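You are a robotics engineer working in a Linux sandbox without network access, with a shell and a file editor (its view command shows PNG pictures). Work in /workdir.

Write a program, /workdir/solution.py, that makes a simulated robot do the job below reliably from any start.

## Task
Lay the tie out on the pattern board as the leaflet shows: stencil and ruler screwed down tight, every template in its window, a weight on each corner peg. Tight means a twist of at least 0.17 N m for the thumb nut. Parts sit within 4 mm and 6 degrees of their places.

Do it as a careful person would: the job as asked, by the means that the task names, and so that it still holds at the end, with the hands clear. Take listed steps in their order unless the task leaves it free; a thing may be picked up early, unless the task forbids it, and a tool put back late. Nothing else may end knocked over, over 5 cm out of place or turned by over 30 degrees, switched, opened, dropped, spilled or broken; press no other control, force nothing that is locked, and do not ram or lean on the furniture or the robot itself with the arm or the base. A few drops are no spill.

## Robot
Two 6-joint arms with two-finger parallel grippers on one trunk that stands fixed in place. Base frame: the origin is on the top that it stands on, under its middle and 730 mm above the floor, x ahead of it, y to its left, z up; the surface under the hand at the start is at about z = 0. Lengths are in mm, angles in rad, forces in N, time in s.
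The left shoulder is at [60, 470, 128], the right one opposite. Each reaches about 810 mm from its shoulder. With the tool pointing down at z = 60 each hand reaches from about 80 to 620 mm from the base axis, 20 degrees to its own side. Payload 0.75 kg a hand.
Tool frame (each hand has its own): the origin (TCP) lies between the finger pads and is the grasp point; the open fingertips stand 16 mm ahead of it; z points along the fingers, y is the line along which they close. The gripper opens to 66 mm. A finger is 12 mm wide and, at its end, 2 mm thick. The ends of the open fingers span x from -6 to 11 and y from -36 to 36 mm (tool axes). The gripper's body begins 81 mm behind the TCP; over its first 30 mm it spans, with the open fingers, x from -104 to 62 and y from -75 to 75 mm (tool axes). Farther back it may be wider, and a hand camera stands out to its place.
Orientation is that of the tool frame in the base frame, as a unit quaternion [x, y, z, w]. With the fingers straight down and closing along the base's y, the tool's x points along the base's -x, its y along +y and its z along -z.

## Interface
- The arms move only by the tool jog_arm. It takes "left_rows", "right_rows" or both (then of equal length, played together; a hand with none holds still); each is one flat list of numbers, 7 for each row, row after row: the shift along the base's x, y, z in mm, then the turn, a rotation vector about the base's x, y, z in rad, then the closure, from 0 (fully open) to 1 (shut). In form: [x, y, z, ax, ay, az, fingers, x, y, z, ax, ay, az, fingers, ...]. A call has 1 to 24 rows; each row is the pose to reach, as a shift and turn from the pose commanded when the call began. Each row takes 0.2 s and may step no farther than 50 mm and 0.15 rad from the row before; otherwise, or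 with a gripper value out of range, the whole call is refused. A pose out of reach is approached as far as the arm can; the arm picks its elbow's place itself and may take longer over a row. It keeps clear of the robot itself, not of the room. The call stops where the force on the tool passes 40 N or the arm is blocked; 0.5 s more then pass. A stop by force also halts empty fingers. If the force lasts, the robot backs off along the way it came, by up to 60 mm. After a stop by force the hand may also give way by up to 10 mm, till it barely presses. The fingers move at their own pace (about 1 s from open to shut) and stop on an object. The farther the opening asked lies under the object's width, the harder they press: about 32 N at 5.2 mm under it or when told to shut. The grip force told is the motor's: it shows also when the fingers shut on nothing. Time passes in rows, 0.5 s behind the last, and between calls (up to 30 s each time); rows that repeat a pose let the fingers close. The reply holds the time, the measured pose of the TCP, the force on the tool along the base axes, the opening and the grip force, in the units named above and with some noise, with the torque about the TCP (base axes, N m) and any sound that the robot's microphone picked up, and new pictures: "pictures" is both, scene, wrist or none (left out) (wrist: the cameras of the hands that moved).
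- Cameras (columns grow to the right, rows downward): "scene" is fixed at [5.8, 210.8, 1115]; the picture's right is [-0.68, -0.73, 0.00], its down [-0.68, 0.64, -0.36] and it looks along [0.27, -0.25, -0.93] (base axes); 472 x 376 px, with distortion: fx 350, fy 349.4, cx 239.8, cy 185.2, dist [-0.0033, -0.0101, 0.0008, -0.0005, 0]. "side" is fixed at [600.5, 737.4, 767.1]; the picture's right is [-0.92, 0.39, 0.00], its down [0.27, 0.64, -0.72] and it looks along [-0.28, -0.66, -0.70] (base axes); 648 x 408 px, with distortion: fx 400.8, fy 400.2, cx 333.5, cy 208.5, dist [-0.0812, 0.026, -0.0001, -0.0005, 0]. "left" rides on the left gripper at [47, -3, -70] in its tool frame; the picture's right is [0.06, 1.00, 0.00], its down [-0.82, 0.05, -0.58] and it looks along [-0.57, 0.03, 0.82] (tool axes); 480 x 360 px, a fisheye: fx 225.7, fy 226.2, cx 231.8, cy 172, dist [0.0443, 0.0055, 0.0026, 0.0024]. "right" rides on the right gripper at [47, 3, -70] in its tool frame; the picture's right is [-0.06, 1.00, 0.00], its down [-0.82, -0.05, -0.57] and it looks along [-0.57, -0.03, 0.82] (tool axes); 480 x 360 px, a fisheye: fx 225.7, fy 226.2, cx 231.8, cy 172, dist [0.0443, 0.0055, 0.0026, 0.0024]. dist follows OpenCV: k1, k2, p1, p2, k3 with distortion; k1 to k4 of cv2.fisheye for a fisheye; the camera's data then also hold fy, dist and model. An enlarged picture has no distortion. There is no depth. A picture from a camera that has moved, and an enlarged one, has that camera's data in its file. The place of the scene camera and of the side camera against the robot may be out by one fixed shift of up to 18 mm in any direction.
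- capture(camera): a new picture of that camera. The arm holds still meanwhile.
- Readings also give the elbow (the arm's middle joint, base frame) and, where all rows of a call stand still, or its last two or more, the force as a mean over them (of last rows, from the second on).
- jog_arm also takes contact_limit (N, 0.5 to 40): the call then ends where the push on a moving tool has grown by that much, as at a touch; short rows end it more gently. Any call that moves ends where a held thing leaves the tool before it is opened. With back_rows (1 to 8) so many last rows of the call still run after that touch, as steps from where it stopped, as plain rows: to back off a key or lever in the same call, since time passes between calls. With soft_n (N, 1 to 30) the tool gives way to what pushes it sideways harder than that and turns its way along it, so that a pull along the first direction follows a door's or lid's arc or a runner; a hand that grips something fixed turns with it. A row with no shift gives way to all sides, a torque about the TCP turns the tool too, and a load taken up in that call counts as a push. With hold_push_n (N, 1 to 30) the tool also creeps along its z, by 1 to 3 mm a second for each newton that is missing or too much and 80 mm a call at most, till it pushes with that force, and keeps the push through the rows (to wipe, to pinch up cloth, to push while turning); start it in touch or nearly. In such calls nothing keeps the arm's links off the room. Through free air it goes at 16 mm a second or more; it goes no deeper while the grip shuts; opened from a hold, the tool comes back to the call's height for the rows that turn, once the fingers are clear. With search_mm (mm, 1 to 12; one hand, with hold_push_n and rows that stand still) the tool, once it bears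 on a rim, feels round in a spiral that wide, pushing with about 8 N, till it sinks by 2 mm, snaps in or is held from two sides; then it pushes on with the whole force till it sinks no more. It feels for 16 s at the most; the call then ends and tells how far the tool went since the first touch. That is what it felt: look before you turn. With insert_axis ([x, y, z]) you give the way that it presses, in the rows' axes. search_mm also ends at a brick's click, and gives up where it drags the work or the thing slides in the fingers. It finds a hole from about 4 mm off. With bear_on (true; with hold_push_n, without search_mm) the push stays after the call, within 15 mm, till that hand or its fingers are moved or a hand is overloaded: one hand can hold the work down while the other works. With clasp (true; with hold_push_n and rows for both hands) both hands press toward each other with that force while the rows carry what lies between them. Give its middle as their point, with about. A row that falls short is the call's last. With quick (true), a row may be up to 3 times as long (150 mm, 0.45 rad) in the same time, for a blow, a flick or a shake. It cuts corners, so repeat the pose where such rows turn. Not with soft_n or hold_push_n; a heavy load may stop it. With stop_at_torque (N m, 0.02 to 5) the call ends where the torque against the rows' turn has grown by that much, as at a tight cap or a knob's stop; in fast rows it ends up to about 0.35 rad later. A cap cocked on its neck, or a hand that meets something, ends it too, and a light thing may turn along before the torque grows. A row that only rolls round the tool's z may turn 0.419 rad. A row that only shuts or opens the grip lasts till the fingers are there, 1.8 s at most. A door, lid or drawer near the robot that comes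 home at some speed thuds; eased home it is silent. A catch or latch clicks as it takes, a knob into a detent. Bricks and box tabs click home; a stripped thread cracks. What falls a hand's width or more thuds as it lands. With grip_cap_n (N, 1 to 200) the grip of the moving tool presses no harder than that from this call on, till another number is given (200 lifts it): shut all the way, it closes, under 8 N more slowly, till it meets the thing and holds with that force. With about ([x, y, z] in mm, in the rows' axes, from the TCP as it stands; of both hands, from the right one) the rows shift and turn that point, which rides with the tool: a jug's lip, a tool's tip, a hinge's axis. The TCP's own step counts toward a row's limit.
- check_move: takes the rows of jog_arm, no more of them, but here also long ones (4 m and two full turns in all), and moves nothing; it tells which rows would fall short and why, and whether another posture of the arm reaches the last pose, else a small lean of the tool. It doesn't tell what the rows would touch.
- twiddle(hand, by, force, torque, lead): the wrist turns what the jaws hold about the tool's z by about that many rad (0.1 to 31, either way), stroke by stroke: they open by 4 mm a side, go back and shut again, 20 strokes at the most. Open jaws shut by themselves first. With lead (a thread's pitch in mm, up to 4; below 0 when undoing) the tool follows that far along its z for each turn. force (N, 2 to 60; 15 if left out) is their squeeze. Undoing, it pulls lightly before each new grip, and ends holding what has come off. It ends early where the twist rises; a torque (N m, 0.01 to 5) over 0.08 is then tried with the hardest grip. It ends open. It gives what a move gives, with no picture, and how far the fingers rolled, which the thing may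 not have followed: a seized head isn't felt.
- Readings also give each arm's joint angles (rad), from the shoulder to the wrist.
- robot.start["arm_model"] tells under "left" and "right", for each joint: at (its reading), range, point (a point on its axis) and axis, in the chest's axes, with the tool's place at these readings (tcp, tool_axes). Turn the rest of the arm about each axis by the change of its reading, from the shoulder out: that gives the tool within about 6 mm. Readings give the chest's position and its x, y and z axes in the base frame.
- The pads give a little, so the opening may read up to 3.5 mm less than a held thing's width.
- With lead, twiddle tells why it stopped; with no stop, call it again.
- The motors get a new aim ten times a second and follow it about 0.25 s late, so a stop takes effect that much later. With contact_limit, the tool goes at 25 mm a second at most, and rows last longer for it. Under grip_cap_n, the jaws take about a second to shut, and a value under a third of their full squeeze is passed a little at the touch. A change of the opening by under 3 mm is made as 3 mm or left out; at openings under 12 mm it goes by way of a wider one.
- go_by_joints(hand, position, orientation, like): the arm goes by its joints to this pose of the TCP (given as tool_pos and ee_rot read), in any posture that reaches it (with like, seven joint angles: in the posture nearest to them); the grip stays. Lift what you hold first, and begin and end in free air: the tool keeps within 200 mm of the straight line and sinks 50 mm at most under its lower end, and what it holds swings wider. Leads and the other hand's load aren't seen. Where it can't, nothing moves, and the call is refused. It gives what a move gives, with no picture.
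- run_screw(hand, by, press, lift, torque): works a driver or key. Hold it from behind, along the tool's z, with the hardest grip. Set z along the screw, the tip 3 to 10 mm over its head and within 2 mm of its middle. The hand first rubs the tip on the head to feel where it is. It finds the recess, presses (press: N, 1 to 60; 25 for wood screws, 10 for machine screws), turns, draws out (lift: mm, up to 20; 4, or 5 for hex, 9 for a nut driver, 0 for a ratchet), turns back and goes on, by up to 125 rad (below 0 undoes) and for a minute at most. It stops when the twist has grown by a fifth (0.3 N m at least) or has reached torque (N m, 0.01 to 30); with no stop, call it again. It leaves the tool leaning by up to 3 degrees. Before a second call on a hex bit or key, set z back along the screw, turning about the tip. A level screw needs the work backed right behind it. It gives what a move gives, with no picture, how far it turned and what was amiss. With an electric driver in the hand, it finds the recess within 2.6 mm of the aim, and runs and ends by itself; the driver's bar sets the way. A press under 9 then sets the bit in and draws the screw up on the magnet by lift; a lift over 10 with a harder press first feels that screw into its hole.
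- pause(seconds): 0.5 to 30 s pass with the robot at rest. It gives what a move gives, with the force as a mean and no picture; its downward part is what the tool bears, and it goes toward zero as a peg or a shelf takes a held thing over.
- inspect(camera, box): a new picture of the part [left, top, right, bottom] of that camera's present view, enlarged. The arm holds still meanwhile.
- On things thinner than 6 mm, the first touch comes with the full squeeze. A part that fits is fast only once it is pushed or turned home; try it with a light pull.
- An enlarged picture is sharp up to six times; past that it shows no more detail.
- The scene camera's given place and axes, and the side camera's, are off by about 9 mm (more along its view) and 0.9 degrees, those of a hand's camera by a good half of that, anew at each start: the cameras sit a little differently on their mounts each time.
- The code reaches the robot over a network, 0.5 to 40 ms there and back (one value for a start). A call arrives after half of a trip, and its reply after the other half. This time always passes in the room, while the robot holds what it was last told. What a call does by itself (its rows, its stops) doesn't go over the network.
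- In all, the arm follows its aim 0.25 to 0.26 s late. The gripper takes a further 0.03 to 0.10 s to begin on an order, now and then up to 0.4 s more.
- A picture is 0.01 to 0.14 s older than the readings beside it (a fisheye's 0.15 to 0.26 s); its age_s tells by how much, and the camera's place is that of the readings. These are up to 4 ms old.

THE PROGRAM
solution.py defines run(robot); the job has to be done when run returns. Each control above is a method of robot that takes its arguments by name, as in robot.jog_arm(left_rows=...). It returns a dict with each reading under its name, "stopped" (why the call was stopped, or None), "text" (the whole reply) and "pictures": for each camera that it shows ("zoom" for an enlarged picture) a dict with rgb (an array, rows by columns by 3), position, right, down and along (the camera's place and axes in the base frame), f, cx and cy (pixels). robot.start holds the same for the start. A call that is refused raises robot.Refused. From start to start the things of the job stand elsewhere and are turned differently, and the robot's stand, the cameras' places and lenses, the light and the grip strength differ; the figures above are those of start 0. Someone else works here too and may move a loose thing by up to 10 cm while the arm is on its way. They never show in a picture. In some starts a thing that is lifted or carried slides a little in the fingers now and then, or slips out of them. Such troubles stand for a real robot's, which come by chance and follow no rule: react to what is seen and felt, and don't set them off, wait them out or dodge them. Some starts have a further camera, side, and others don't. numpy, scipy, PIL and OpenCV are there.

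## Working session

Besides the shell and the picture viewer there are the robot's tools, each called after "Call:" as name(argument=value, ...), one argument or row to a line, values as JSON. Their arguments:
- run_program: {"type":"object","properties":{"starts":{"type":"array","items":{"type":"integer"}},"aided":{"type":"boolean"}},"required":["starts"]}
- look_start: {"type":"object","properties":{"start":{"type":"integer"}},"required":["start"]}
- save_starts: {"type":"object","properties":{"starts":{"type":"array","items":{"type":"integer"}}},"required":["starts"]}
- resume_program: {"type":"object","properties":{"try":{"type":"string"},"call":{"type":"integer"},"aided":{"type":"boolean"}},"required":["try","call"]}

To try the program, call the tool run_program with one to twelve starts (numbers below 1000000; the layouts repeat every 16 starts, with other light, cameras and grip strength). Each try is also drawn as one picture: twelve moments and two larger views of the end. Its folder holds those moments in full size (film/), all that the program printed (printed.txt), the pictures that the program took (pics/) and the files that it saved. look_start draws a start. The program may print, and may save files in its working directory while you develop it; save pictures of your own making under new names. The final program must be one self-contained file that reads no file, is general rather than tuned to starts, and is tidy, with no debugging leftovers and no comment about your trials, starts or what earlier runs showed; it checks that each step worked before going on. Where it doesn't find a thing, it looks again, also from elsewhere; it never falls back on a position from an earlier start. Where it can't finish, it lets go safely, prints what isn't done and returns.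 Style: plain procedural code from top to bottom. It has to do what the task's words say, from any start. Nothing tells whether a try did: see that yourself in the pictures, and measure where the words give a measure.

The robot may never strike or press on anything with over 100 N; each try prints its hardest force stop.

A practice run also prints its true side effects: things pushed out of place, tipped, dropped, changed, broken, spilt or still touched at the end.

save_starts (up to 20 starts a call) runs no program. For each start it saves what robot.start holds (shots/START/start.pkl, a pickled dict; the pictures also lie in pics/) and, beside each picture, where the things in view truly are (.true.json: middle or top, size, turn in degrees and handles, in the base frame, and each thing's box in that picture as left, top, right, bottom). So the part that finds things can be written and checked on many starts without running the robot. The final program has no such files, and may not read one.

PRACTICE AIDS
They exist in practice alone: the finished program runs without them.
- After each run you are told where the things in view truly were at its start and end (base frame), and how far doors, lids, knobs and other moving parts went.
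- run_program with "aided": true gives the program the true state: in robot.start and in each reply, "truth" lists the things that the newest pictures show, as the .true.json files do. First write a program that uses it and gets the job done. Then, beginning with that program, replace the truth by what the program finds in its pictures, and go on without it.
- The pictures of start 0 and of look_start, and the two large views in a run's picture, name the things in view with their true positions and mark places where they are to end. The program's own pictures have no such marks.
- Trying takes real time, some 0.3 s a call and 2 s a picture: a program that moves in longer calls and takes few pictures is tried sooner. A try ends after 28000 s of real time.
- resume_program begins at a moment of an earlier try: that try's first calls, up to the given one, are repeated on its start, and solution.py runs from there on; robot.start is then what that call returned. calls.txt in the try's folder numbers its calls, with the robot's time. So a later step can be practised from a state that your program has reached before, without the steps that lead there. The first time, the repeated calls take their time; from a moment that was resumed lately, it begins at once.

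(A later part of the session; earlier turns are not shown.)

```bash
cd /workdir; cat dev/p1_vision.py
```

```text
"""Lays the tie out on the pattern board in the leaflet's order.

Every part is found by fitting its edges in the pictures. The board also serves to calibrate the arms, and each part
is brought to its place by what the hand's camera sees. Lengths are in mm, poses are 4 x 4 matrices.
"""
from types import SimpleNamespace

import cv2
import numpy as np
from numpy.linalg import inv, norm
from scipy.spatial import ConvexHull
from scipy.spatial.transform import Rotation

# ---------------------------------------------------------------- geometry

EX, EY, EZ = np.eye(3)


def unit(v):
    v = np.asarray(v, float)
    return v / (norm(v, axis=-1, keepdims=True) + 1e-12)


def turn(vector):
    return Rotation.from_rotvec(vector).as_matrix()


def turn_of(matrix):
    return Rotation.from_matrix(matrix[:3, :3]).as_rotvec()


def squared(axes):
    u, _, v = np.linalg.svd(np.array(axes, float).T)
    return u @ v


def frame(place=(0, 0, 0), axes=np.eye(3)):
    pose = np.eye(4)
    pose[:3, :3], pose[:3, 3] = axes, place
    return pose


def flat(x, y, z, yaw=0.0):
    return frame((x, y, z), turn(EZ * yaw))


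def carried(pose, points):
    return np.asarray(points, float) @ pose[:3, :3].T + pose[:3, 3]


def yaw_of(pose):
    return np.arctan2(pose[1, 0] - pose[0, 1], pose[0, 0] + pose[1, 1])


def tilt_of(pose):
    return np.arccos(np.clip(pose[2, 2], -1, 1))


def wrapped(angle):
    return (angle + np.pi) % (2 * np.pi) - np.pi


def screw(twist):
    """The motion of a twist (shift, turn), or of many."""
    v, w = twist[..., :3], twist[..., 3:]
    a = norm(w, axis=-1, keepdims=True) + 1e-5
    wv = np.cross(w, v)
    pose = np.zeros(twist.shape[:-1] + (4, 4))
    pose[..., :3, :3] = turn(w)
    pose[..., :3, 3] = v + (1 - np.cos(a)) / a ** 2 * wv + (a - np.sin(a)) / a ** 3 * np.cross(w, wv)
    pose[..., 3, 3] = 1
    return pose


def twist_of(pose):
    w, p = turn_of(pose), pose[:3, 3]
    a = norm(w) + 1e-4
    wp = np.cross(w, p)
    return np.r_[p - wp / 2 + (1 - a / 2 / np.tan(a / 2)) / a ** 2 * np.cross(w, wp), w]


def adjoint(pose):
    """Takes twists from the axes of a pose into those in which the pose is given."""
    axes = pose[:3, :3]
    return np.block([[axes, np.cross(pose[:3, 3], axes.T).T], [np.zeros((3, 3)), axes]])


def doubt(pose, shift, degrees):
    """The covariance of a pose that may be off by so much along and about its own axes."""
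    root = adjoint(pose) * np.r_[np.ones(3) * shift, np.ones(3) * np.radians(degrees)]
    return root @ root.T


def clipped(polygon, normal, level):
    kept = []
    for a, b in zip(polygon, np.roll(polygon, -1, 0)):
        s, t = a @ normal - level, b @ normal - level
        if s <= 0:
            kept.append(a)
        if s * t < 0:
            kept.append(a + (b - a) * s / (s - t))
    return np.array(kept)


def outward(polygon):
    """The side normals of an anticlockwise polygon."""
    sides = np.roll(polygon, -1, 0) - polygon
    return unit(np.c_[sides[:, 1], -sides[:, 0]])


def inset(polygon, gap):
    normals = outward(polygon)
    levels = (normals * polygon).sum(1) - gap
    return np.array([np.linalg.solve(normals[[i - 1, i]], levels[[i - 1, i]]) for i in range(len(polygon))])


def centroid(polygon):
    following = np.roll(polygon, -1, 0)
    areas = polygon[:, 0] * following[:, 1] - polygon[:, 1] * following[:, 0]
    return (polygon + following).T @ areas / 3 / areas.sum()


def rectangle(half_x, half_y, x=0.0, y=0.0):
    return np.array([(1, 1), (-1, 1), (-1, -1), (1, -1)]) * [half_x, half_y] + [x, y]


def circle(radius, x=0.0, y=0.0, sides=28):
    angles = np.arange(sides) * 2 * np.pi / sides
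    return np.c_[x + radius * np.cos(angles), y + radius * np.sin(angles)]


def raised(polygon, *heights):
    return np.vstack([np.c_[polygon, np.full(len(polygon), z)] for z in heights])


# ---------------------------------------------------------------- shapes: edge samples and the bodies that hide them

SHARP, SMOOTH, PRINTED = range(3)
SAMPLE_KEYS = ('point', 'along', 'face', 'other', 'radius', 'kind', 'tint', 'body')


def edge(a, b, face, other, tint, spacing, kind=SHARP, radius=0.0, body=-1):
    """Samples on the edge from a to b between two faces. A rounded edge is kept as the axis of its rounding."""
    a, b, face, other = (np.array(v, float) for v in (a, b, face, other))
    length = norm(b - a)
    count = max(1, int(round(length / spacing)))
    margin = min(0.45, (0.6 + 1.2 * radius) / length)
    steps = margin + (1 - 2 * margin) * (np.arange(count) + 0.5) / count
    points = a + steps[:, None] * (b - a) - radius * (face + other) / (1 + max(face @ other, -0.7))
    values = (unit(b - a), face, other, radius, kind, tint, body)
    shape = {key: np.array([value] * count) for key, value in zip(SAMPLE_KEYS[1:], values)}
    return dict(shape, point=points, hulls=[], plates=[])


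def joined(*shapes):
    whole = {key: np.concatenate([shape[key] for shape in shapes]) for key in SAMPLE_KEYS}
    firsts = np.cumsum([0] + [len(shape['hulls']) for shape in shapes])
    whole['body'] = np.concatenate([np.where(s['body'] < 0, -1, s['body'] + n) for s, n in zip(shapes, firsts)])
    whole['hulls'] = [hull for shape in shapes for hull in shape['hulls']]
    whole['plates'] = [plate for shape in shapes for plate in shape['plates']]
    return whole


def placed(shape, pose):
    moved = dict(shape, point=carried(pose, shape['point']))
    for key in ('along', 'face', 'other'):
        moved[key] = shape[key] @ pose[:3, :3].T
    back = inv(pose)
    moved['hulls'] = [planes @ back for planes in shape['hulls']]
    moved['plates'] = [(into @ back, mask, thickness) for into, mask, thickness in shape['plates']]
    return moved


def only(shape, keep):
    return dict(shape, **{key: shape[key][keep] for key in SAMPLE_KEYS})


def blind(shape):
    """The shape as a thing that hides others but isn't looked for."""
    return only(shape, slice(0))


def solid(corners, tint, spacing, radius=0.0):
    hull = ConvexHull(corners)
    edges = []
    for i, triangle in enumerate(hull.simplices):
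        for k, j in enumerate(hull.neighbors[i]):
            face, other = hull.equations[i, :3], hull.equations[j, :3]
            if j > i and face @ other < 0.9999:
                a, b = corners[np.delete(triangle, k)]
                edges.append(edge(a, b, face, other, tint, spacing, SMOOTH if face @ other > 0.6 else SHARP, radius, 0))
    return dict(joined(*edges), hulls=[np.unique(hull.equations.round(5), axis=0)])


def plate(rim, holes, thickness, tint, spacing):
    """A plate with holes whose underside lies at z = 0."""
    edges = []
    mask = np.zeros((1200, 1200), np.uint8)
    for polygon, sign in [(rim, 1)] + [(hole, -1) for hole in holes]:
        cv2.fillPoly(mask, [np.round((polygon * 4 + 600) * 16).astype(np.int32)], int(sign > 0), shift=4)
        for a, b, normal in zip(polygon, np.roll(polygon, -1, 0), outward(polygon) * sign):
            step = spacing if sign > 0 else spacing / 2
            edges.append(edge([*a, thickness], [*b, thickness], EZ, [*normal, 0], tint, step))
            edges.append(edge([*a, 0], [*b, 0], -EZ, [*normal, 0], tint, step))
    return dict(joined(*edges), plates=[(np.eye(4), cv2.erode(mask, np.ones((3, 3))), thickness)])


def printed(points, z, tint, spacing, closed=True):
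    pairs = list(zip(points, np.roll(points, -1, 0)))[:None if closed else -1]
    return joined(*[edge([*a, z], [*b, z], EZ, EZ, tint, spacing, PRINTED) for a, b in pairs])


def crossed(shape, eye, ends, own=None):
    """Which of the sight lines from the eye to these points pass through the shape."""
    hit = np.zeros(len(ends), bool)
    for number, planes in enumerate(shape['hulls']):
        start, slope = planes[:, :3] @ eye + planes[:, 3], (ends - eye) @ planes[:, :3].T
        with np.errstate(divide='ignore', invalid='ignore'):
            cut = -start / slope
        enters, leaves = np.where(slope < 0, cut, 0).max(1), np.where(slope >= 0, cut, 0.999).min(1)
        hit |= (enters < np.minimum(leaves, 0.999)) & (True if own is None else own != number)
    for into, mask, thickness in shape['plates']:
        start, slope = carried(into, eye), (ends - eye) @ into[:3, :3].T
        for z in (0, thickness):
            cut = (z - start[2]) / (slope[:, 2] + 1e-9)
            cell = np.clip(np.round((start[:2] + cut[:, None] * slope[:, :2]) * 4 + 600), 0, 1199).astype(int)
            hit |= (cut > 0) & (cut < 0.999) & (mask[cell[:, 1], cell[:, 0]] > 0)
    return hit


# ---------------------------------------------------------------- the parts

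MAT_TOP, BOARD_TOP, STENCIL_THICK, RULER_THICK = 9.0, 24.0, 4.0, 5.0
STUD_HIGH, PEG_HIGH, NUT_HIGH, NUT_SEAT, WEIGHT_THICK, HANDLE_TOP = 22.0, 14.0, 15.0, 9.7, 5.0, 24.0
STUDS = [(-63.0, 95.0), (-63.0, -95.0)]
PEGS = [(75.0, 158.0), (75.0, -158.0), (-75.0, 158.0), (-75.0, -158.0)]
TIE_AXIS = np.array([22.0, 0.0])
TIE = np.array([(21, 100), (-21, 100), (-12, 64), (-31, -66), (0, -103), (31, -66), (12, 64)], float)
COLLAR = np.array([(27, 103), (19.5, 72), (54, 58), (43, 100)])
CUT = np.array([0.45, 1.0])
STENCIL_HANDLE = (-21.0, 0.0)
NUT_HEAD, NUT_COLLAR = raised(circle(12.43), 5, NUT_HIGH), raised(circle(7), 0, 5)
PAD_X, TIP = 3.1, 17.8


def blade(upper, lower):
    return clipped(clipped(TIE[2:], CUT, upper), -CUT, -lower)


WINDOWS = {name: polygon + TIE_AXIS for name, polygon in {
    'red': TIE[[0, 1, 2, 6]], 'blue': blade(200, 24), 'yellow': blade(24, -15), 'purple': blade(-15, -54),
    'orange': blade(-54, -200), 'teal': COLLAR, 'pink': (COLLAR * [-1, 1])[::-1]}.items()}
OPENINGS = [TIE + TIE_AXIS, WINDOWS['teal'], WINDOWS['pink']]


def template_shape(colour):
    window = WINDOWS[colour]
    return joined(solid(raised(inset(window, 0.44) - centroid(window), 0, 8), colour, 1.5, 0.8),
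                  solid(raised(rectangle(7, 5), 4, HANDLE_TOP), colour, 2.0, 1.0))


def board_shape():
    slab = solid(raised(rectangle(110, 190), -15, 0), 'pale', 5.0, 0.5)
    pegs = [solid(np.vstack([raised(circle(8, *at), 0, PEG_HIGH - 3), raised(circle(5.6, *at), PEG_HIGH)]), 'wood', 3.0)
            for at in PEGS]
    studs = [blind(solid(raised(circle(3.3, *at, sides=8), 0, STUD_HIGH), 'steel', 9.0)) for at in STUDS]
    cuts = [WINDOWS['red'][2:], WINDOWS['yellow'][[0, -1]], WINDOWS['purple'][[0, -1]], WINDOWS['orange'][[0, -1]],
            np.array([(0, 100), (0, -188)]) + TIE_AXIS]
    lines = [printed(polygon, 0, 'ink', 4.0) for polygon in OPENINGS] + [printed(c, 0, 'ink', 4.0, False) for c in cuts]
    return joined(only(slab, slab['point'][:, 2] > -1), *pegs, *studs, *lines)


def stencil_shape():
    holes = [circle(3.4, *at, sides=12) for at in STUDS]
    handle = solid(raised(rectangle(6, 16, *STENCIL_HANDLE), 2, HANDLE_TOP), 'green', 9.0, 1.0)
    return joined(plate(rectangle(88, 120), OPENINGS + holes, STENCIL_THICK, 'green', 5.0), blind(handle))


def ruler_shape():
    holes = [circle(3.4, 0, y, sides=12) for _, y in STUDS]
    stripe = plate(rectangle(15, 113), [rectangle(12, 110)], 0.02, 'stripe', 4.0)
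    return joined(plate(rectangle(22.5, 120), holes, RULER_THICK, 'pale', 5.0), placed(stripe, frame(EZ * RULER_THICK)))


def nut_shape():
    bore = plate(circle(12.3), [circle(3.25, sides=12)], NUT_HIGH, 'brass', 2.0)
    bore = only(dict(bore, plates=[]), norm(bore['point'][:, :2], axis=1) < 5)
    return joined(solid(NUT_HEAD, 'brass', 1.5), solid(NUT_COLLAR, 'brass', 1.5), bore)


def finger_shape(opening):
    """The outlines of both fingers in the tool frame, and their bodies with a little to spare."""
    pieces = []
    for side in (-1, 1):
        def at(*points):
            return (np.array(points, float) + [PAD_X, opening / 2, 0]) * [1, side, 1] + EZ * (TIP - 16)
        near, far, far_end, outer, outer_end = at((4.9, 0, 16), (-4.9, 0, 16), (-27.2, 6.2, -45), (4.9, 1.8, 16), (14.2, 22, -30))
        pieces.append(edge(near, far, -side * EY, EZ, 'dark', 1.0))
        pieces.append(edge(far, far_end, -side * EY, -EX + 0.37 * EZ, 'dark', 2.0))
        pieces.append(edge(outer, outer_end, EX + 0.2 * EZ, side * EY + 0.44 * EZ, 'dark', 1.5))
        blade_ = at((5.6, -0.7, 16.6), (-5.6, -0.7, 16.6), (5.6, 2.6, 16.6), (-5.6, 2.6, 16.6),
                    (-34, 7, -62), (22, 7, -62), (22, 37, -62), (-34, 37, -62))
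        root = at(*[(x, y, z) for x, z in ((13, -36), (21, -43), (25, -55), (22, -80), (-20, -80)) for y in (6, 45)])
        pieces += [blind(solid(blade_, 'dark', 50.0)), blind(solid(root, 'dark', 50.0))]
    return joined(*pieces)


SHAPES = {colour: template_shape(colour) for colour in WINDOWS}
SHAPES.update(board=board_shape(), stencil=stencil_shape(), ruler=ruler_shape(), nut=nut_shape(),
              weight=plate(circle(24.8), [circle(9, sides=16)], WEIGHT_THICK, 'steel', 2.5))
SHAPES['fallen nut'] = SHAPES['nut']
SHAPES['nut'] = only(SHAPES['nut'], SHAPES['nut']['point'][:, 2] > NUT_HIGH - 0.1)

# ---------------------------------------------------------------- pictures

# Hue, its tolerance, and the least and greatest strength, in the plane of log(red / green) and log(blue / green).
TINTS = {'blue': (123, 24, 0.27, 9), 'purple': (58, 17, 0.3, 9), 'pink': (25, 15, 0.24, 9), 'red': (-4, 15, 0.5, 9),
         'orange': (-47, 15, 0.56, 9), 'yellow': (-80, 13, 0.58, 9), 'brass': (-75, 16, 0.62, 9),
         'teal': (177, 28, 0.28, 9), 'green': (-128, 30, 0.125, 0.7), 'stripe': (-115, 25, 0.3, 9),
         'wood': (-58, 22, 0.2, 1.0)}
NO_FIT = {'told': np.zeros((6, 6)), 'share': 0.0, 'count': 0, 'merit': 0.0}


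def ramp(value, middle, width):
    return np.clip(0.5 + (value - middle) / width, 0, 1)


def likeness(rgb, tint):
    """How well white-balanced colours agree with a tint, from 0 to 1."""
    level = rgb.mean(-1)
    if tint == 'dark':
        return 1 - ramp(level, 85, 70)
    logs = np.log(np.maximum(rgb, 0) + 8)
    a, b = logs[..., 0] - logs[..., 1], logs[..., 2] - logs[..., 1]
    strength = np.hypot(a, b)
    if tint in ('pale', 'steel', 'ink'):
        return (1 - ramp(strength, 0.19, 0.1)) * ramp(level, 105 if tint == 'pale' else 75, 70)
    hue, tolerance, least, most = TINTS[tint]
    off = np.abs(wrapped(np.arctan2(b, a) - np.radians(hue)))
    return ((1 - ramp(np.degrees(off), tolerance, 0.6 * tolerance)) * ramp(strength, least, 0.5 * least)
            * (1 - ramp(strength, most, 0.3 * most)) * ramp(level, 14, 12))


def white_of(rgb):
    """The colour cast of a picture, from its bright and nearly neutral pixels."""
    logs = np.log(cv2.blur(rgb, (3, 3))[::3, ::3].reshape(-1, 3) + 8.0)
    cast = (logs - logs[:, 1:2])[(logs[:, 1] > 4.8) & (logs.max(1) < 5.52)]
    cast = cast[np.abs(cast - [0.08, 0, -0.06]).max(1) < 0.16]
    return np.exp(np.median(cast, 0) if len(cast) > 50 else [0.08, 0, -0.06]).astype(np.float32)


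def read_pose(picture):
    return frame(picture['position'], squared([picture['right'], picture['down'], picture['along']]))


def prepared(picture, white, blockers=()):
    """A picture ready for fitting. The blockers are shapes in the camera's axes that may hide what is looked for."""
    image = cv2.GaussianBlur(picture['rgb'].astype(np.float32) / white, (0, 0), 0.7)
    return dict(picture, image=image, blockers=list(blockers), maps={})


def project(view, points):
    x, y, z = points[..., 0], points[..., 1], points[..., 2]
    if view.get('model') == 'fisheye':
        k, r = view['dist'], np.hypot(x, y) + 1e-9
        angle = np.arctan2(r, z)
        square = np.minimum(angle ** 2, 2.5)
        scale = angle * (1 + square * (k[0] + square * (k[1] + square * (k[2] + square * k[3])))) / r
    else:
        scale = 1 / np.maximum(z, 1e-3)
        if view.get('model') == 'radial':
            square = np.minimum((x * x + y * y) * scale ** 2, 2.0)
            scale = scale * (1 + square * (view['dist'][0] + square * view['dist'][1]))
    return np.stack([view['f'] * x * scale + view['cx'], view.get('fy', view['f']) * y * scale + view['cy']], -1)


def sight(view, pixels):
    """The directions in which pixels look, in the camera's axes."""
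    wanted = (np.asarray(pixels, float) - [view['cx'], view['cy']]) / view['f']
    guess = wanted.copy()
    for _ in range(8):
        r = norm(guess, axis=-1, keepdims=True) + 1e-9
        angle = r if view.get('model') == 'fisheye' else np.arctan(r)
        rays = np.concatenate([np.sin(angle) * guess / r, np.cos(angle)], -1)
        guess = guess + 0.85 * (wanted - (project(view, rays) - [view['cx'], view['cy']]) / view['f'])
    return rays


def inside(view, pixels, margin=5):
    rows, columns = view['image'].shape[:2]
    x, y = pixels[..., 0], pixels[..., 1]
    within = (x > margin) & (x < columns - 1 - margin) & (y > margin) & (y < rows - 1 - margin)
    if view.get('model') == 'fisheye':
        within &= np.hypot(x - view['cx'], y - view['cy']) < 1.08 * view['f'] - margin
    return within


def sampled(image, pixels):
    pixels = np.clip(pixels, -9, 4000).astype(np.float32)
    return cv2.remap(image, pixels[..., 0], pixels[..., 1], cv2.INTER_LINEAR)


def outline(view, shape, pose, most=700):
    """The edge samples that the camera can see of a shape at this pose (in the camera's axes)."""
    eye = inv(pose)[:3, 3]
    back = unit(eye - shape['point'])
    front, other = (shape['face'] * back).sum(1), (shape['other'] * back).sum(1)
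    grazing = shape.get('grazing', 0.0)
    rim = (front > grazing) != (other > grazing)
    keep = rim | (shape['kind'] != SMOOTH) & (np.minimum(front, other) > np.where(shape['tint'] == 'brass', 0, 0.17))
    keep &= inside(view, project(view, carried(pose, shape['point'])))
    part, back, rim = only(shape, keep), back[keep], rim[keep]
    between = unit(part['face'] + part['other'])
    across = unit(np.cross(part['along'], back))
    across *= np.where((across * between).sum(1, keepdims=True) < 0, -1, 1)
    points = part['point'] + part['radius'][:, None] * np.where(rim[:, None], across, between)
    seen = carried(pose, points)
    free = ~crossed(shape, eye, points + 0.3 * back, part['body'])
    for blocker in view['blockers']:
        free &= ~crossed(blocker, np.zeros(3), seen * 0.995)
    chosen = np.flatnonzero(free)
    chosen = chosen[np.linspace(0, len(chosen) - 1, min(most, len(chosen))).astype(int)]
    seen, pixels = seen[chosen], project(view, seen[chosen])
    tangent = unit(project(view, seen + 0.05 * part['along'][chosen] @ pose[:3, :3].T) - pixels)
    normal = np.c_[tangent[:, 1], -tangent[:, 0]]
    beside = project(view, seen + 0.05 * across[chosen] @ pose[:3, :3].T) - pixels
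    normal *= np.where((normal * beside).sum(1, keepdims=True) < 0, -1, 1)
    return {'point': seen, 'pixel': pixels, 'normal': normal, 'tint': part['tint'][chosen], 'rim': rim[chosen],
            'printed': part['kind'][chosen] == PRINTED, 'handle': (part['body'][chosen] == 1) & np.isin(part['tint'][chosen], list(WINDOWS))}


def edge_candidates(view, line, reach):
    """For each sample, the places along its normal where the picture has an edge, and how well each suits it."""
    steps = np.arange(-reach - 4, reach + 4.1, 1.0)
    tangent = np.c_[-line['normal'][:, 1], line['normal'][:, 0]]
    track = line['pixel'][:, None] + steps[:, None] * line['normal'][:, None]
    rgb = sum(sampled(view['image'], track + shift * tangent[:, None]) for shift in (-1.2, 0, 1.2)) / 3
    level = rgb[..., :2].mean(-1)

    def at(values, shift):
        return values[:, 3 + shift:values.shape[1] - 3 + shift]

    ridge = (at(level, -2) + at(level, 2)) / 2 - at(level, 0)
    power = np.where(line['printed'][:, None], ridge, norm(at(rgb, 1) - at(rgb, -1), axis=-1))
    suits = np.zeros_like(power)
    for tint in np.unique(line['tint']):
        rows = line['tint'] == tint
        like, tone = likeness(rgb[rows], tint), level[rows]
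        within, beyond = np.maximum(at(like, -2), at(like, -3)), np.minimum(at(like, 2), at(like, 3))
        lighter = ramp(at(tone, -2) - at(tone, 2), 0, 8)
        if tint == 'ink':
            fit = np.minimum(at(like, -3), at(like, 3)) * ramp(np.minimum(at(tone, -3), at(tone, 3)) - at(tone, 0), 2, 3)
        elif tint == 'dark':
            fit = within * (1 - lighter)
        elif tint == 'pale':
            fit = within * (0.3 + 0.7 * lighter)
        elif tint == 'steel':
            fit = np.maximum(within, beyond)
        elif tint == 'brass':
            fit = np.maximum(within, beyond) - 0.5 * np.minimum(within, beyond)
        else:
            fit = within * np.where(line['rim'][rows, None], 1 - 0.85 * beyond, 0.35 * beyond)
        suits[rows] = fit
    left, middle, right = power[:, :-2], power[:, 1:-1], power[:, 2:]
    peak = (middle > left) & (middle >= right) & (middle > 2)
    offsets = steps[4:-4] + np.clip(0.5 * (left - right) / np.minimum(left - 2 * middle + right, -1e-6), -1, 1)
    enough = np.where(line['printed'][:, None], 5.0, 16.0)
    return offsets, peak * suits[:, 1:-1] * middle ** 2 / (middle ** 2 + enough ** 2) * inside(view, track[:, 4:-4], 3)


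def fit(view, shape, pose, spread, reach=8, start=None):
    """Fits a shape to a picture, from an expected pose in the camera's axes and its covariance.

    Gives the pose, what the picture tells of it (an information matrix), the share of the outline that is matched,
    and the number of matched samples.
    """
    expected, firmness = pose, inv(spread)
    pose = pose if start is None else start
    result = dict(NO_FIT, pose=pose)
    for span in [r for r in (40, 24, 14, 8) if r < reach * 0.8] * (reach > 8) + [5, 4][reach < 6:] + [3]:
        span = reach if result['count'] == 0 else span
        line = outline(view, shape, pose)
        if len(line['point']) < 8:
            return dict(NO_FIT, pose=pose)
        offsets, merit = edge_candidates(view, line, span)
        slope = np.stack([((project(view, line['point'] + 0.02 * e) - line['pixel']) * line['normal']).sum(1) / 0.02
                          for e in np.eye(3)], -1)
        slope = np.c_[slope, np.cross(line['point'], slope)]
        strayed, step, rows = twist_of(pose @ inv(expected)), np.zeros(6), np.arange(len(slope))
        grain = max(1.0, 0.2 * view['f'] / norm(line['point'], axis=1).mean())
        worth = min(1.0, 60 / len(rows)) / (0.5 * grain) ** 2
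        for width in np.geomspace(max(span * 0.6, grain), max(span * 0.15, 0.7 * grain), 6):
            pull = merit * np.exp(-0.5 * ((offsets - (slope @ step)[:, None]) / width) ** 2)
            best = pull.argmax(1)
            weight = pull[rows, best]
            told = worth * (slope.T * weight) @ slope
            step = np.linalg.solve(told + firmness, worth * slope.T @ (weight * offsets[rows, best]) - firmness @ strayed)
        pose = screw(step) @ pose
        matched = (merit * (np.abs(offsets - (slope @ step)[:, None]) < 1.5 * grain)).max(1) > 0.3
        telling = (line['rim'] | line['printed'] | np.isin(line['tint'], ('brass', 'steel'))) & ~line['handle']
        result = {'pose': pose, 'told': told, 'count': max(1, int(matched.sum())),
                  'share': matched[telling].sum() / max(8, telling.sum()), 'merit': weight.mean()}
    return result


def tint_map(view, tint, blur):
    """Slopes of a picture's likeness to a tint; for ink, the closeness of a thin dark line."""
    if (tint, 0) not in view['maps']:
        like = likeness(view['image'], tint)
        if tint == 'ink':
            level = view['image'][..., :2].mean(-1)
            dip = cv2.morphologyEx(level, cv2.MORPH_BLACKHAT, np.ones((5, 5)))
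            like = ramp(dip, 12, 14) * cv2.erode(cv2.dilate(like, np.ones((5, 5))), np.ones((9, 9)))
        view['maps'][tint, 0] = like.astype(np.float32)
    if blur and (tint, blur) not in view['maps']:
        soft = cv2.GaussianBlur(view['maps'][tint, 0], (0, 0), blur) * blur
        view['maps'][tint, blur] = soft if tint == 'ink' else np.dstack(np.gradient(soft)[::-1]) * 2.5
    return view['maps'][tint, blur]


def agreement(view, line, motions, blur):
    """How well an outline lies on the picture's edges after each of many motions."""
    pixels = project(view, line['point'] @ motions[:, :3, :3].transpose(0, 2, 1) + motions[:, None, :3, 3])
    total = np.zeros(len(motions))
    for tint in np.unique(line['tint']):
        rows = (line['tint'] == tint) & (line['rim'] | (tint == 'ink'))
        if rows.any():
            values = sampled(tint_map(view, tint, blur), pixels[:, rows])
            total += (np.minimum(values, 0.6) if tint == 'ink' else -(values * line['normal'][rows]).sum(-1)).sum(1)
    return total


def search(view, shape, pose, spread, tries=3):
    """Like fit, for a pose that may be far off: tries many poses and narrows them down before fitting."""
    random = np.random.default_rng(0)
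    line = outline(view, shape, pose, 160)
    if len(line['point']) < 8:
        return dict(NO_FIT, pose=pose)
    root = np.linalg.cholesky(spread + 1e-12 * np.eye(6))
    kept = np.zeros((1, 6))
    for count, scale, blur in ((6000, 1.2, 7), (2500, 0.35, 4), (2000, 0.15, 2)):
        trial = kept[random.integers(len(kept), size=count)] + scale * random.normal(size=(count, 6))
        motions = screw(trial @ root.T)
        score = agreement(view, line, motions, blur) - 0.002 * len(line['point']) * (trial ** 2).sum(1)
        order = np.argsort(-score)[:40]
        kept = trial[order]
    fits = [fit(view, shape, pose, spread, 8, motions[i] @ pose) for i in order[[0, 4, 15, 30][:tries]]]
    return max(fits, key=lambda found: found['share'] * np.sqrt(found['count']))
```

```bash
cd /workdir; cat dev/p2_arm.py; cat dev/p3_find.py
```

```text
# ---------------------------------------------------------------- the arms

JOINTS = [0, 1, 3, 4, 5, 6]
DOWN = frame(axes=np.diag([-1.0, 1.0, -1.0]))
WRIST, REACH, WIDEST = (0.0, 0.0, -200.0), 594.0, 66.0
JUMP = np.array([4, 7, 7, 7, 10, 8]) / 1000  # the least that a stuck joint moves
SHOULDER = np.eye(6)[1]


class Dropped(Exception):
    """The held part has left the fingers."""


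def new_arm(robot, hand):
    """An arm's model. The right arm's joints are counted so that they turn as the left arm's do."""
    model, chest = robot.start['arm_model'][hand], np.array(robot.start['chest position'], float)
    points = np.array(model['point'])[JOINTS] + chest
    side = np.sign(points[1, 1])
    signs = np.array([side, 1, 1, side, 1, side])
    axes = unit(np.array(model['axis'])[JOINTS]) * signs[:, None]
    arm = SimpleNamespace(robot=robot, hand=hand, side=side, signs=signs, shoulder=points[1],
                          twists=np.c_[np.cross(points, axes), axes], zero=np.array(model['at'])[JOINTS] * signs,
                          home=frame(model['tcp'] + chest, squared(model['tool_axes'])),
                          limits=np.sort(np.array(model['range'])[JOINTS] * signs[:, None]), offsets=np.zeros(6),
                          sag=np.array([0, 13, 10, 0, 0, 0]) / 1000, closure=0.0, held=None, lens=robot.start['pictures'][hand])
    note(arm, robot.start)
    guess_command(arm)
    arm.white = white_of(arm.lens['rgb'])
    arm.mount = arm.given_mount = inv(arm.pose) @ read_pose(arm.lens)
    return arm


def chain(arm, angles):
    """The tool's pose at these joint angles, and the twist that each joint gives it."""
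    pose, columns = np.eye(4), []
    for twist, motion in zip(arm.twists, screw(arm.twists * (angles - arm.zero)[:, None])):
        columns.append(adjoint(pose) @ twist)
        pose = pose @ motion
    return pose @ arm.home, np.array(columns).T


def solved(arm, pose, angles):
    """The joint angles near these that give this pose."""
    for _ in range(25):
        reached, jacobian = chain(arm, angles)
        step = np.linalg.lstsq(jacobian, twist_of(pose @ inv(reached)), rcond=1e-7)[0]
        angles = angles + step * min(1, 0.4 / (np.abs(step).max() + 1e-12))
        if np.abs(step).max() < 1e-4:
            break
    return angles


def bearing(arm, point):
    return np.arctan2(point[1] - arm.shoulder[1], point[0] - arm.shoulder[0])


def posture(arm, pose):
    """The joint angles for a pose of the tool, or None where the arm can't take it with some room to spare."""
    wrist = carried(pose, WRIST)
    if not 160 < norm(wrist - arm.shoulder) < REACH:
        return None
    way = bearing(arm, wrist)
    angles = solved(arm, pose, np.array([-way, 0.2, 1.6, 0.0, 1.3, wrapped(yaw_of(pose @ DOWN) - way)]))
    read = angles - arm.offsets
    within = np.all(read > arm.limits[:, 0] + 0.1) and np.all(read < arm.limits[:, 1] - 0.1)
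    if within and abs(read[3]) < 1.3 and read[4] > 0.25 and np.abs(chain(arm, angles)[0] - pose).max() < 0.01:
        return angles
    return None


def note(arm, reply):
    """Takes over a reply's readings. The pose reads finer than the joints, so the angles are taken from it."""
    hand = arm.hand
    read = frame(reply[hand + '_tool_pos'], Rotation.from_quat(reply[hand + '_ee_rot']).as_matrix())
    arm.angles = solved(arm, read, np.array(reply[hand + '_joint angles'])[JOINTS] * arm.signs)
    arm.pose = chain(arm, arm.angles + arm.offsets)[0]
    arm.opening = reply[hand + '_gripper_width']
    return reply


def play(arm):
    """How far each joint's aim has to lead before friction lets it follow."""
    return np.array([5, 8.5 + 7 * arm.angles[1], 7, 2, 2, 5.5]) / 1000


def command_for(arm, aim):
    """The pose to command so that the joints, which sag under the arm's weight, come to this aim."""
    return chain(arm, aim - arm.sag - SHOULDER * 0.014 * aim[1])[0]


def guess_command(arm):
    arm.aim, arm.command, arm.adrift = arm.angles, command_for(arm, arm.angles), True


def fix_command(arm):
    """Makes the commanded pose known again after the start or a stop. The hand has to be in free air."""
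    if arm.adrift:
        guess_command(arm)
        orientation = Rotation.from_matrix(arm.command[:3, :3]).as_quat().tolist()
        note(arm, arm.robot.go_by_joints(hand=arm.hand, position=arm.command[:3, 3].tolist(), orientation=orientation,
                                         like=np.insert(arm.angles * arm.signs, 2, 0).tolist()))
        arm.adrift = False


def jog(arm, aims, **options):
    """Sends the joints' aims, row by row. Rows count from the pose last commanded, so that one is kept track of."""
    pose = command_for(arm, aims[0])
    steps = int(max(norm((pose - arm.command)[:3, 3]) / 45, norm(turn_of(pose @ inv(arm.command))) / 0.14))
    aims = [*np.linspace(arm.aim, aims[0], steps + 2)[1:-1], *aims]
    for first in range(0, len(aims), 24):
        rows = []
        for aim in aims[first:first + 24]:
            pose = command_for(arm, aim)
            rows += [*(pose - arm.command)[:3, 3], *turn_of(pose @ inv(arm.command)), arm.closure]
        reply = note(arm, arm.robot.jog_arm(**{arm.hand + '_rows': [float(value) for value in rows]}, **options))
        arm.aim, arm.command = aim, pose
        if reply['stopped'] or 'out of reach' in reply['text']:
            guess_command(arm)
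            break
    if arm.held and (arm.opening < 3 or 'left the tool' in (reply['stopped'] or '')):
        raise Dropped
    return reply


def learn(arm, overshoot):
    arm.sag, arm.aim = arm.sag + overshoot, arm.aim + overshoot


def route(arm, pose, step):
    """Joint angles, as they read, along a way to a pose that bends round the shoulder."""
    start, end = arm.angles + arm.offsets, posture(arm, pose)
    if end is None or norm((pose - arm.pose)[:3]) < 10 and norm(turn_of(pose @ inv(arm.pose))) < 0.3:
        end = solved(arm, pose, start)
    ends = np.array([(norm(p[:2] - arm.shoulder[:2]), bearing(arm, p), p[2]) for p in (arm.pose[:3, 3], pose[:3, 3])])
    length = norm((ends[1] - ends[0]) * [1, ends[:, 0].max(), 1])
    spin = max(norm(turn_of(pose @ inv(arm.pose))), abs((end - start) @ [-1, 0, 0, 0, 0, 1]), np.abs(end - start).max())
    count = int(max(length / step, spin / 0.1)) + 1
    path = []
    for share in np.arange(1, count + 1) / count:
        angles = start + share * (end - start)
        radius, way, z = ends[0] + share * (ends[1] - ends[0])
        place = (arm.shoulder[0] + radius * np.cos(way), arm.shoulder[1] + radius * np.sin(way), z)
        path.append(solved(arm, frame(place, chain(arm, angles)[0][:3, :3]), angles) - arm.offsets)


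def move(arm, pose, step=30.0, **options):
    """Moves the tool to a pose, each joint's aim leading by its play."""
    path = route(arm, pose, step)
    way = np.diff(np.vstack([arm.angles, path]), axis=0)
    aims = path + play(arm) * np.clip(way * len(path) / 0.008, -1, 1)
    reply = jog(arm, np.vstack([aims, aims[-1:]]), **options)
    if not reply['stopped']:
        learn(arm, 0.4 * np.clip(arm.angles - path[-1], -0.02, 0.02))
    return reply


def miss(arm, pose):
    """How far the tool is from a pose: sideways, in height, in yaw and in tilt."""
    shift, spin = (pose - arm.pose)[:3, 3], np.degrees(turn_of(pose @ inv(arm.pose)))
    return np.array([norm(shift[:2]), abs(shift[2]), abs(spin[2]), norm(spin[:2])])


def settle(arm, pose, within=(1.2, 1.5, 1.5, 1.5), tries=8):
    """Closes in on a pose. The joints stick and then jump, so only those are driven that promise to help."""
    if norm((pose - arm.pose)[:3, 3]) > 9 or max(miss(arm, pose)[2:]) > 3:
        move(arm, pose)
    scale = 1 / np.array([within[0], within[0], within[1], *np.radians([within[3], within[3], within[2]])])
    for _ in range(tries):
        if np.all(miss(arm, pose) < within):
            return True
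        jacobian = scale[:, None] * adjoint(frame(-arm.pose[:3, 3])) @ chain(arm, arm.angles + arm.offsets)[1]
        error = scale * np.r_[(pose - arm.pose)[:3, 3], turn_of(pose @ inv(arm.pose))]
        choices = []
        for number in range(1, 64):
            columns = jacobian * (number >> np.arange(6) & 1)
            steps = np.linalg.solve(columns.T @ columns + 100 * np.eye(6), columns.T @ error)
            choices.append((norm(error - columns @ steps) ** 2 + norm(columns * 0.0022) ** 2, number, steps))
        steps = min(choices)[2]
        start, way = arm.angles, np.sign(steps)
        back = start - way * (np.abs(steps) < JUMP) * (JUMP + play(arm))
        jog(arm, [back] * int(np.any(back != start)) + [start + steps + way * play(arm)] * 2)
        learn(arm, 0.4 * np.clip(arm.angles - start - steps, -0.02, 0.02))
    return bool(np.all(miss(arm, pose) < within))


def set_fingers(arm, opening, **options):
    arm.closure = float(np.clip(1 - opening / WIDEST, 0, 1))
    return jog(arm, [arm.aim] * 3, **options)


def pointing(x, y, z, yaw, lean=(0.0, 0.0)):
    """A pose of the tool that points down, or leans by a turn about a level axis."""
    return frame((x, y, z), turn([*lean, 0]) @ turn(EZ * yaw)) @ DOWN


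def rest(arm):
    move(arm, pointing(arm.shoulder[0] + 250, arm.shoulder[1], 230, 0))
    fix_command(arm)


def look(arm, at=None, radius=0.0):
    """A picture of the hand's camera, enlarged round a point if one is given."""
    eye = arm.pose @ arm.mount
    if at is None:
        picture = arm.robot.capture(camera=arm.hand)['pictures'][arm.hand]
    else:
        point = carried(inv(eye), at)
        half = np.clip(arm.lens['f'] * radius / norm(point), 40, 150)
        middle = np.clip(project(arm.lens, point), half, np.array(arm.lens['rgb'].shape[1::-1]) - half)
        box = [int(value) for value in (*(middle - half), *(middle + half))]
        picture = arm.robot.inspect(camera=arm.hand, box=box)['pictures']['zoom']
    return dict(prepared(picture, arm.white, [placed(finger_shape(arm.opening), inv(arm.mount))]), eye=eye)


# ---------------------------------------------------------------- calibration

# What may be off: the board's pose; then for each arm its joints' zeros and its camera's mount.
BOARD_DOUBT = np.r_[20, 20, 0.3, np.radians([0.1, 0.1, 2])]
ARM_DOUBT = np.r_[np.radians([1.2, 1, 1, 3, 2, 3]), 6, 6, 11, np.radians([0.6, 0.6, 0.6])]


def expected(job, arm, angles):
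    """Where the hand's camera should see the board (without angles: its fingers), and how that varies with the errors."""
    slope, first = np.zeros((6, 30)), 6 if arm.side > 0 else 18
    slope[:, first + 6:first + 12] = -np.eye(6)
    if angles is None:
        return inv(arm.mount), slope
    tool, jacobian = chain(arm, angles + arm.offsets)
    back = inv(tool @ arm.mount)
    slope[:, :6], slope[:, first:first + 6] = adjoint(back @ job.board), -adjoint(back) @ jacobian
    return back @ job.board, slope


def adjust(job):
    """Finds the errors that explain all sightings best."""
    for _ in range(3):
        normal = np.diag(np.r_[BOARD_DOUBT, ARM_DOUBT, ARM_DOUBT] ** -2)
        pull = -normal @ job.errors
        for arm, angles, seen, firmness in job.sightings:
            pose, slope = expected(job, arm, angles)
            off = twist_of(seen @ inv(pose))
            strain = off @ inv(inv(firmness) + slope @ job.spread @ slope.T) @ off
            weighted = slope.T @ firmness / (1 + strain / 30)
            normal, pull = normal + weighted @ slope, pull + weighted @ off
        job.errors = job.errors + np.linalg.solve(normal, pull)
        job.board = job.first_board @ screw(job.errors[:6])
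        for arm, errors in zip(job.arms, job.errors[6:].reshape(2, 12)):
            arm.offsets, arm.mount = errors[:6], arm.given_mount @ screw(errors[6:])
            arm.pose = chain(arm, arm.angles + arm.offsets)[0]
    job.spread = inv(normal)


def take_sighting(job, arm, of_fingers=False):
    view, angles = look(arm), None if of_fingers else arm.angles
    pose, slope = expected(job, arm, angles)
    slack = doubt(inv(arm.mount), 0.3, 0.4 if of_fingers else 0.1)
    spread = 2 * slope @ job.spread @ slope.T + 9 * slack
    if of_fingers:
        found = search(dict(view, blockers=[]), dict(finger_shape(arm.opening), hulls=[]), pose, spread)
    else:
        found = search(view, SHAPES['board'], pose, spread)
    if found['share'] > 0.62 and found['count'] > 40:
        job.sightings.append((arm, angles, found['pose'], inv(inv(found['told'] + inv(100 * spread)) + slack)))
        adjust(job)
        return True
    return False


def over_board(job, arm, x, y, z, roll, out=0.0, aside=0.0):
    """A pose over the arm's half of the board, rolled and leaning against the way in which the arm reaches."""
    place = carried(job.board, (x, arm.side * y, z))
    way = bearing(arm, place)
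    return pointing(*place, way + arm.side * roll, (turn(EZ * way) @ [aside, -out, 0])[:2])


def calibrate(job, arm):
    """Finds the camera's mount from the fingers against the white board, and the joints' zeros from views of it."""
    good = 0
    for y, roll, opening in ((90, 0.0, 66), (110, -0.4, 40), (100, 0.3, 54), (120, -0.2, 30)):
        if good < 2:
            move(arm, over_board(job, arm, -50, y, 70, roll))
            set_fingers(arm, opening)
            good += take_sighting(job, arm, of_fingers=True)
    set_fingers(arm, WIDEST)
    views = 0
    for stand in ((-50, 100, 130, 0, 0, 0), (-40, 110, 90, -1.3, 0, 0), (-20, 90, 80, -2.4, 0, 0), (-10, 20, 140, -2.2, 0.5, 0),
                  (-60, 150, 200, -0.6, -0.1, 0.25), (-20, 0, 110, 0, 0.5, -0.3), (-90, 170, 90, 0.2, -0.2, 0),
                  (-80, 60, 160, 1.0, 0.2, 0.3), (-40, 60, 80, 1.3, 0.1, -0.2), (10, 70, 70, 2.4, 0.1, 0),
                  (20, 130, 100, 1.9, 0.3, 0), (-60, 40, 70, 0.8, 0, 0)):
        pose = over_board(job, arm, *stand)
        if posture(arm, pose) is not None:
            move(arm, pose)
            set_fingers(arm, WIDEST)
            views += take_sighting(job, arm)
    rest(arm)
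    return good > 0 and views >= 5

# ---------------------------------------------------------------- finding parts

def body(*solids, holes=()):
    return [(corners, 1) for corners in solids] + [(corners, 0) for corners in holes]


# Each kind of part as convex bodies and holes, its tint, and the area that it covers from above.
BODIES = {colour: body(raised(window - centroid(window), 0, 8), raised(rectangle(7, 5), 8, HANDLE_TOP))
          for colour, window in WINDOWS.items()}
BODIES.update(board=body(raised(rectangle(110, 190), 0)), ruler=body(raised(rectangle(22.5, 120), 0, RULER_THICK)),
              stencil=body(raised(rectangle(88, 120), 0, STENCIL_THICK), holes=[raised(w, 3) for w in WINDOWS.values()]),
              nut=body(NUT_HEAD, NUT_COLLAR), weight=body(raised(circle(25), 0, WEIGHT_THICK), holes=[raised(circle(9), 4)]))
TINT_OF = {'board': 'pale', 'stencil': 'green', 'nut': 'brass'}
AREA_OF = {kind: sum((2 * full - 1) * ConvexHull(corners[:, :2]).volume for corners, full in pieces[:None if kind == 'stencil' else 1])
           for kind, pieces in BODIES.items()}
RADIUS_OF = {kind: norm(pieces[0][0][:, :2], axis=1).max() for kind, pieces in BODIES.items()}
ROUND = ('nut', 'weight')
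GRAZING = 0.36  # off the dark mat, a template's face seen at a lesser cosine mirrors its surroundings
REST_TOP = 17.0
TABLE = ((10, -620), (570, 620))


def disc(radius):
    return cv2.getStructuringElement(cv2.MORPH_ELLIPSE, (2 * max(1, int(round(radius))) + 1,) * 2)


def rings(rgb, seen, cell):
    """Marks where a level map has edges that run round like a weight's rim and hole."""
    down, right = np.gradient(cv2.GaussianBlur(np.log(rgb[..., 1] + 20), (0, 0), 1.2 / cell))
    slope = (down + 1j * right) / cell
    way = seen * slope ** 2 / (np.abs(slope) ** 2 + 0.012 ** 2)
    steps = np.arange(-int(28 / cell), int(28 / cell) + 1) * cell
    out = steps[:, None] + 1j * steps + 1e-6
    band = np.exp(-(np.abs(out) - 25) ** 2 / 3) + np.exp(-(np.abs(out) - 9) ** 2 / 3)
    kernel = band / band.sum() * (out / np.abs(out)) ** 2
    score = sum(cv2.filter2D(part(way), -1, part(kernel)) for part in (np.real, np.imag))
    peaks = ((score > 0.45) & (score == cv2.dilate(score, disc(12 / cell)))).astype(np.uint8)
    return cv2.dilate(peaks, disc(25 / cell)) * 1.0 - cv2.dilate(peaks, disc(9 / cell))


def from_above(view, kind, middle, reach, cell):
    """A level map round a point: up to 1 where the picture has the part's tint, down to -1 where not, 0 where unseen."""
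    steps = np.arange(-int(reach / cell), int(reach / cell) + 1) * cell
    places = np.stack(np.meshgrid(middle[0] + steps, middle[1] + steps, middle[2], indexing='ij'), -1)[:, :, 0]
    points = carried(inv(view['eye']), places)
    pixels = project(view, points)
    seen = inside(view, pixels, 2) & (points[..., 2] > 0) & (unit(view['eye'][:3, 3] - places)[..., 2] > 0.6)
    for blocker in view['blockers']:
        seen[seen] = ~crossed(blocker, np.zeros(3), points[seen])
    rgb = sampled(view['image'], pixels)
    if kind == 'weight':
        like = rings(rgb, seen, cell)
    elif kind == 'ruler':
        green = np.log((rgb[..., 1] + 8) ** 2 / (rgb[..., 0] + 8) / (rgb[..., 2] + 8))
        stripe = (cv2.morphologyEx(green, cv2.MORPH_TOPHAT, disc(5 / cell)) > 0.13) & seen & (green > 0.16) & (rgb[..., 1] > rgb[..., 0])
        like = cv2.erode(cv2.dilate(stripe.astype(np.uint8), disc(16 / cell)), disc(9 / cell)) * 1.0
    else:
        like = likeness(rgb, TINT_OF.get(kind, kind))
    return ((2 * like - 1) * seen).astype(np.float32), places


def patches(view, kind, middle, reach):
    """The places round a point where the picture has a patch of the part's tint and about its size, nearest first."""
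    like, places = from_above(view, kind, middle, reach, 2.0)
    mask = (like > 0) & np.all((places[..., :2] > TABLE[0]) & (places[..., :2] < TABLE[1]), -1)
    mask = cv2.morphologyEx(mask.astype(np.uint8), cv2.MORPH_CLOSE, np.ones((3, 3)))
    mask = cv2.morphologyEx(mask, cv2.MORPH_OPEN, disc(2))
    _, _, stats, centres = cv2.connectedComponentsWithStats(mask)
    found = [places[0, 0] + [2 * row, 2 * column, 0] for (column, row), area in zip(centres[1:], stats[1:, 4])
             if min(0.35 * AREA_OF[kind], 4000) < 4 * area < 2.2 * AREA_OF[kind]]
    return sorted(found, key=lambda place: norm(place - middle))


def stances(kind, tilts):
    """The ways in which a part may lie at these tilts."""
    yaws = [0] if kind in ROUND else np.radians(np.arange(0, 360, 12 if kind in WINDOWS else 4))
    ways = np.radians(np.arange(0, 360, 15 if kind in ROUND else 45))
    return [turn(turn(EZ * way) @ EX * np.radians(tilt)) @ turn(EZ * yaw)
            for tilt in tilts for way in (ways if tilt % 180 else [0]) for yaw in yaws]


def likely_poses(view, kind, place, tilts):
    """The poses in which the part's silhouette covers the patch at this place best."""
    eye, size = view['eye'][:3, 3], RADIUS_OF[kind] + 12
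    cell = size / 36
    like, places = from_above(view, kind, place, 44 * cell + 0.6 * size, cell)
    scored = []
    for axes in stances(kind, tilts):
        pose = frame(place - axes @ EZ * 5 * (kind != 'board'), axes)
        mask = np.zeros((89, 89), np.uint8)
        for corners, full in BODIES[kind]:
            rays = carried(pose, corners) - eye
            cells = ((eye + rays * (place[2] - eye[2]) / rays[:, 2:] - place)[:, 1::-1] / cell + 44) * 8
            cv2.fillConvexPoly(mask, cv2.convexHull(cells.astype(np.int32)), full, shift=3)
        kernel = 2.0 * mask - cv2.dilate(mask, np.ones((9, 9)))
        _, score, _, (column, row) = cv2.minMaxLoc(cv2.matchTemplate(like, kernel.astype(np.float32), cv2.TM_CCORR))
        scored.append((score / np.abs(kernel).sum() + score * cell ** 2 / AREA_OF[kind],
                       frame(places[row + 44, column + 44] - place) @ pose))
    kept = []
    for _, pose in sorted(scored, key=lambda entry: -entry[0])[:40]:
        if all(norm(turn_of(pose @ inv(other))) > 0.45 for other in kept):
            kept.append(pose)
    return kept


def measured(view, kind, pose, shift, degrees, slack=None):
    """Fits a part that may be off by so much along and about the base's axes; its outline by the slack, if that is known."""
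    back = inv(view['eye'])
    shape = SHAPES['fallen nut' if kind == 'nut' and tilt_of(pose) > 0.3 else kind]
    if kind in WINDOWS and abs(pose[2, 3] - MAT_TOP) > 7:
        shape = dict(shape, grazing=GRAZING)
    spread = doubt(back @ frame(pose[:3, 3]), shift, degrees)
    if slack is None:
        found = search(view, shape, back @ pose, spread)
    else:
        found = fit(view, shape, back @ pose, spread, int(np.clip(slack * view['f'] / norm((back @ pose)[:3, 3]), 4, 40)))
    return dict(found, pose=view['eye'] @ found['pose'])


def likelier(plain, other):
    """One picture tells little of depth and tilt, so a fit in which they are free has to be clearly better."""
    return other if other['merit'] > 1.35 * plain['merit'] else plain


def best_of(fits):
    return max(fits, key=lambda found: found['merit'], default=NO_FIT)


def lowest(kind, pose):
    return min(carried(pose, corners)[:, 2].min() for corners, full in BODIES[kind])


def recognise(view, kind, place):
    """The best fit of a part to the patch at this place, lying flat or tilted on what may be under it."""
    def fits(tilts, count, levels, shift, degrees):
        for pose in likely_poses(view, kind, place, tilts)[:count]:
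            ray = pose[:3, 3] - view['eye'][:3, 3]
            for level in levels:
                lying = frame(ray * (level - lowest(kind, pose)) / ray[2]) @ pose
                yield measured(view, kind, lying, (4, 4, shift), (degrees, degrees, 8), 3 + RADIUS_OF[kind] / 20)

    levels = [0, MAT_TOP] + [REST_TOP] * (kind in ('ruler', 'weight'))
    if place[2] > 26:
        levels = BOARD_TOP + np.array([0, 4, 9] + [13, 17] * (kind == 'nut'))
    level = best_of(fits([0], 2, levels, 0.15, 0.1))
    if kind == 'nut':
        return likelier(level, best_of(f for tilts in ([50], [90], [135, 180]) for f in fits(tilts, 2, levels, 0.7, 12)))
    return likelier(level, best_of(fits([14, 30], 5, levels[:2], 4, 12) if RADIUS_OF[kind] < 100 else fits([0], 2, levels, 5, 4)))
```

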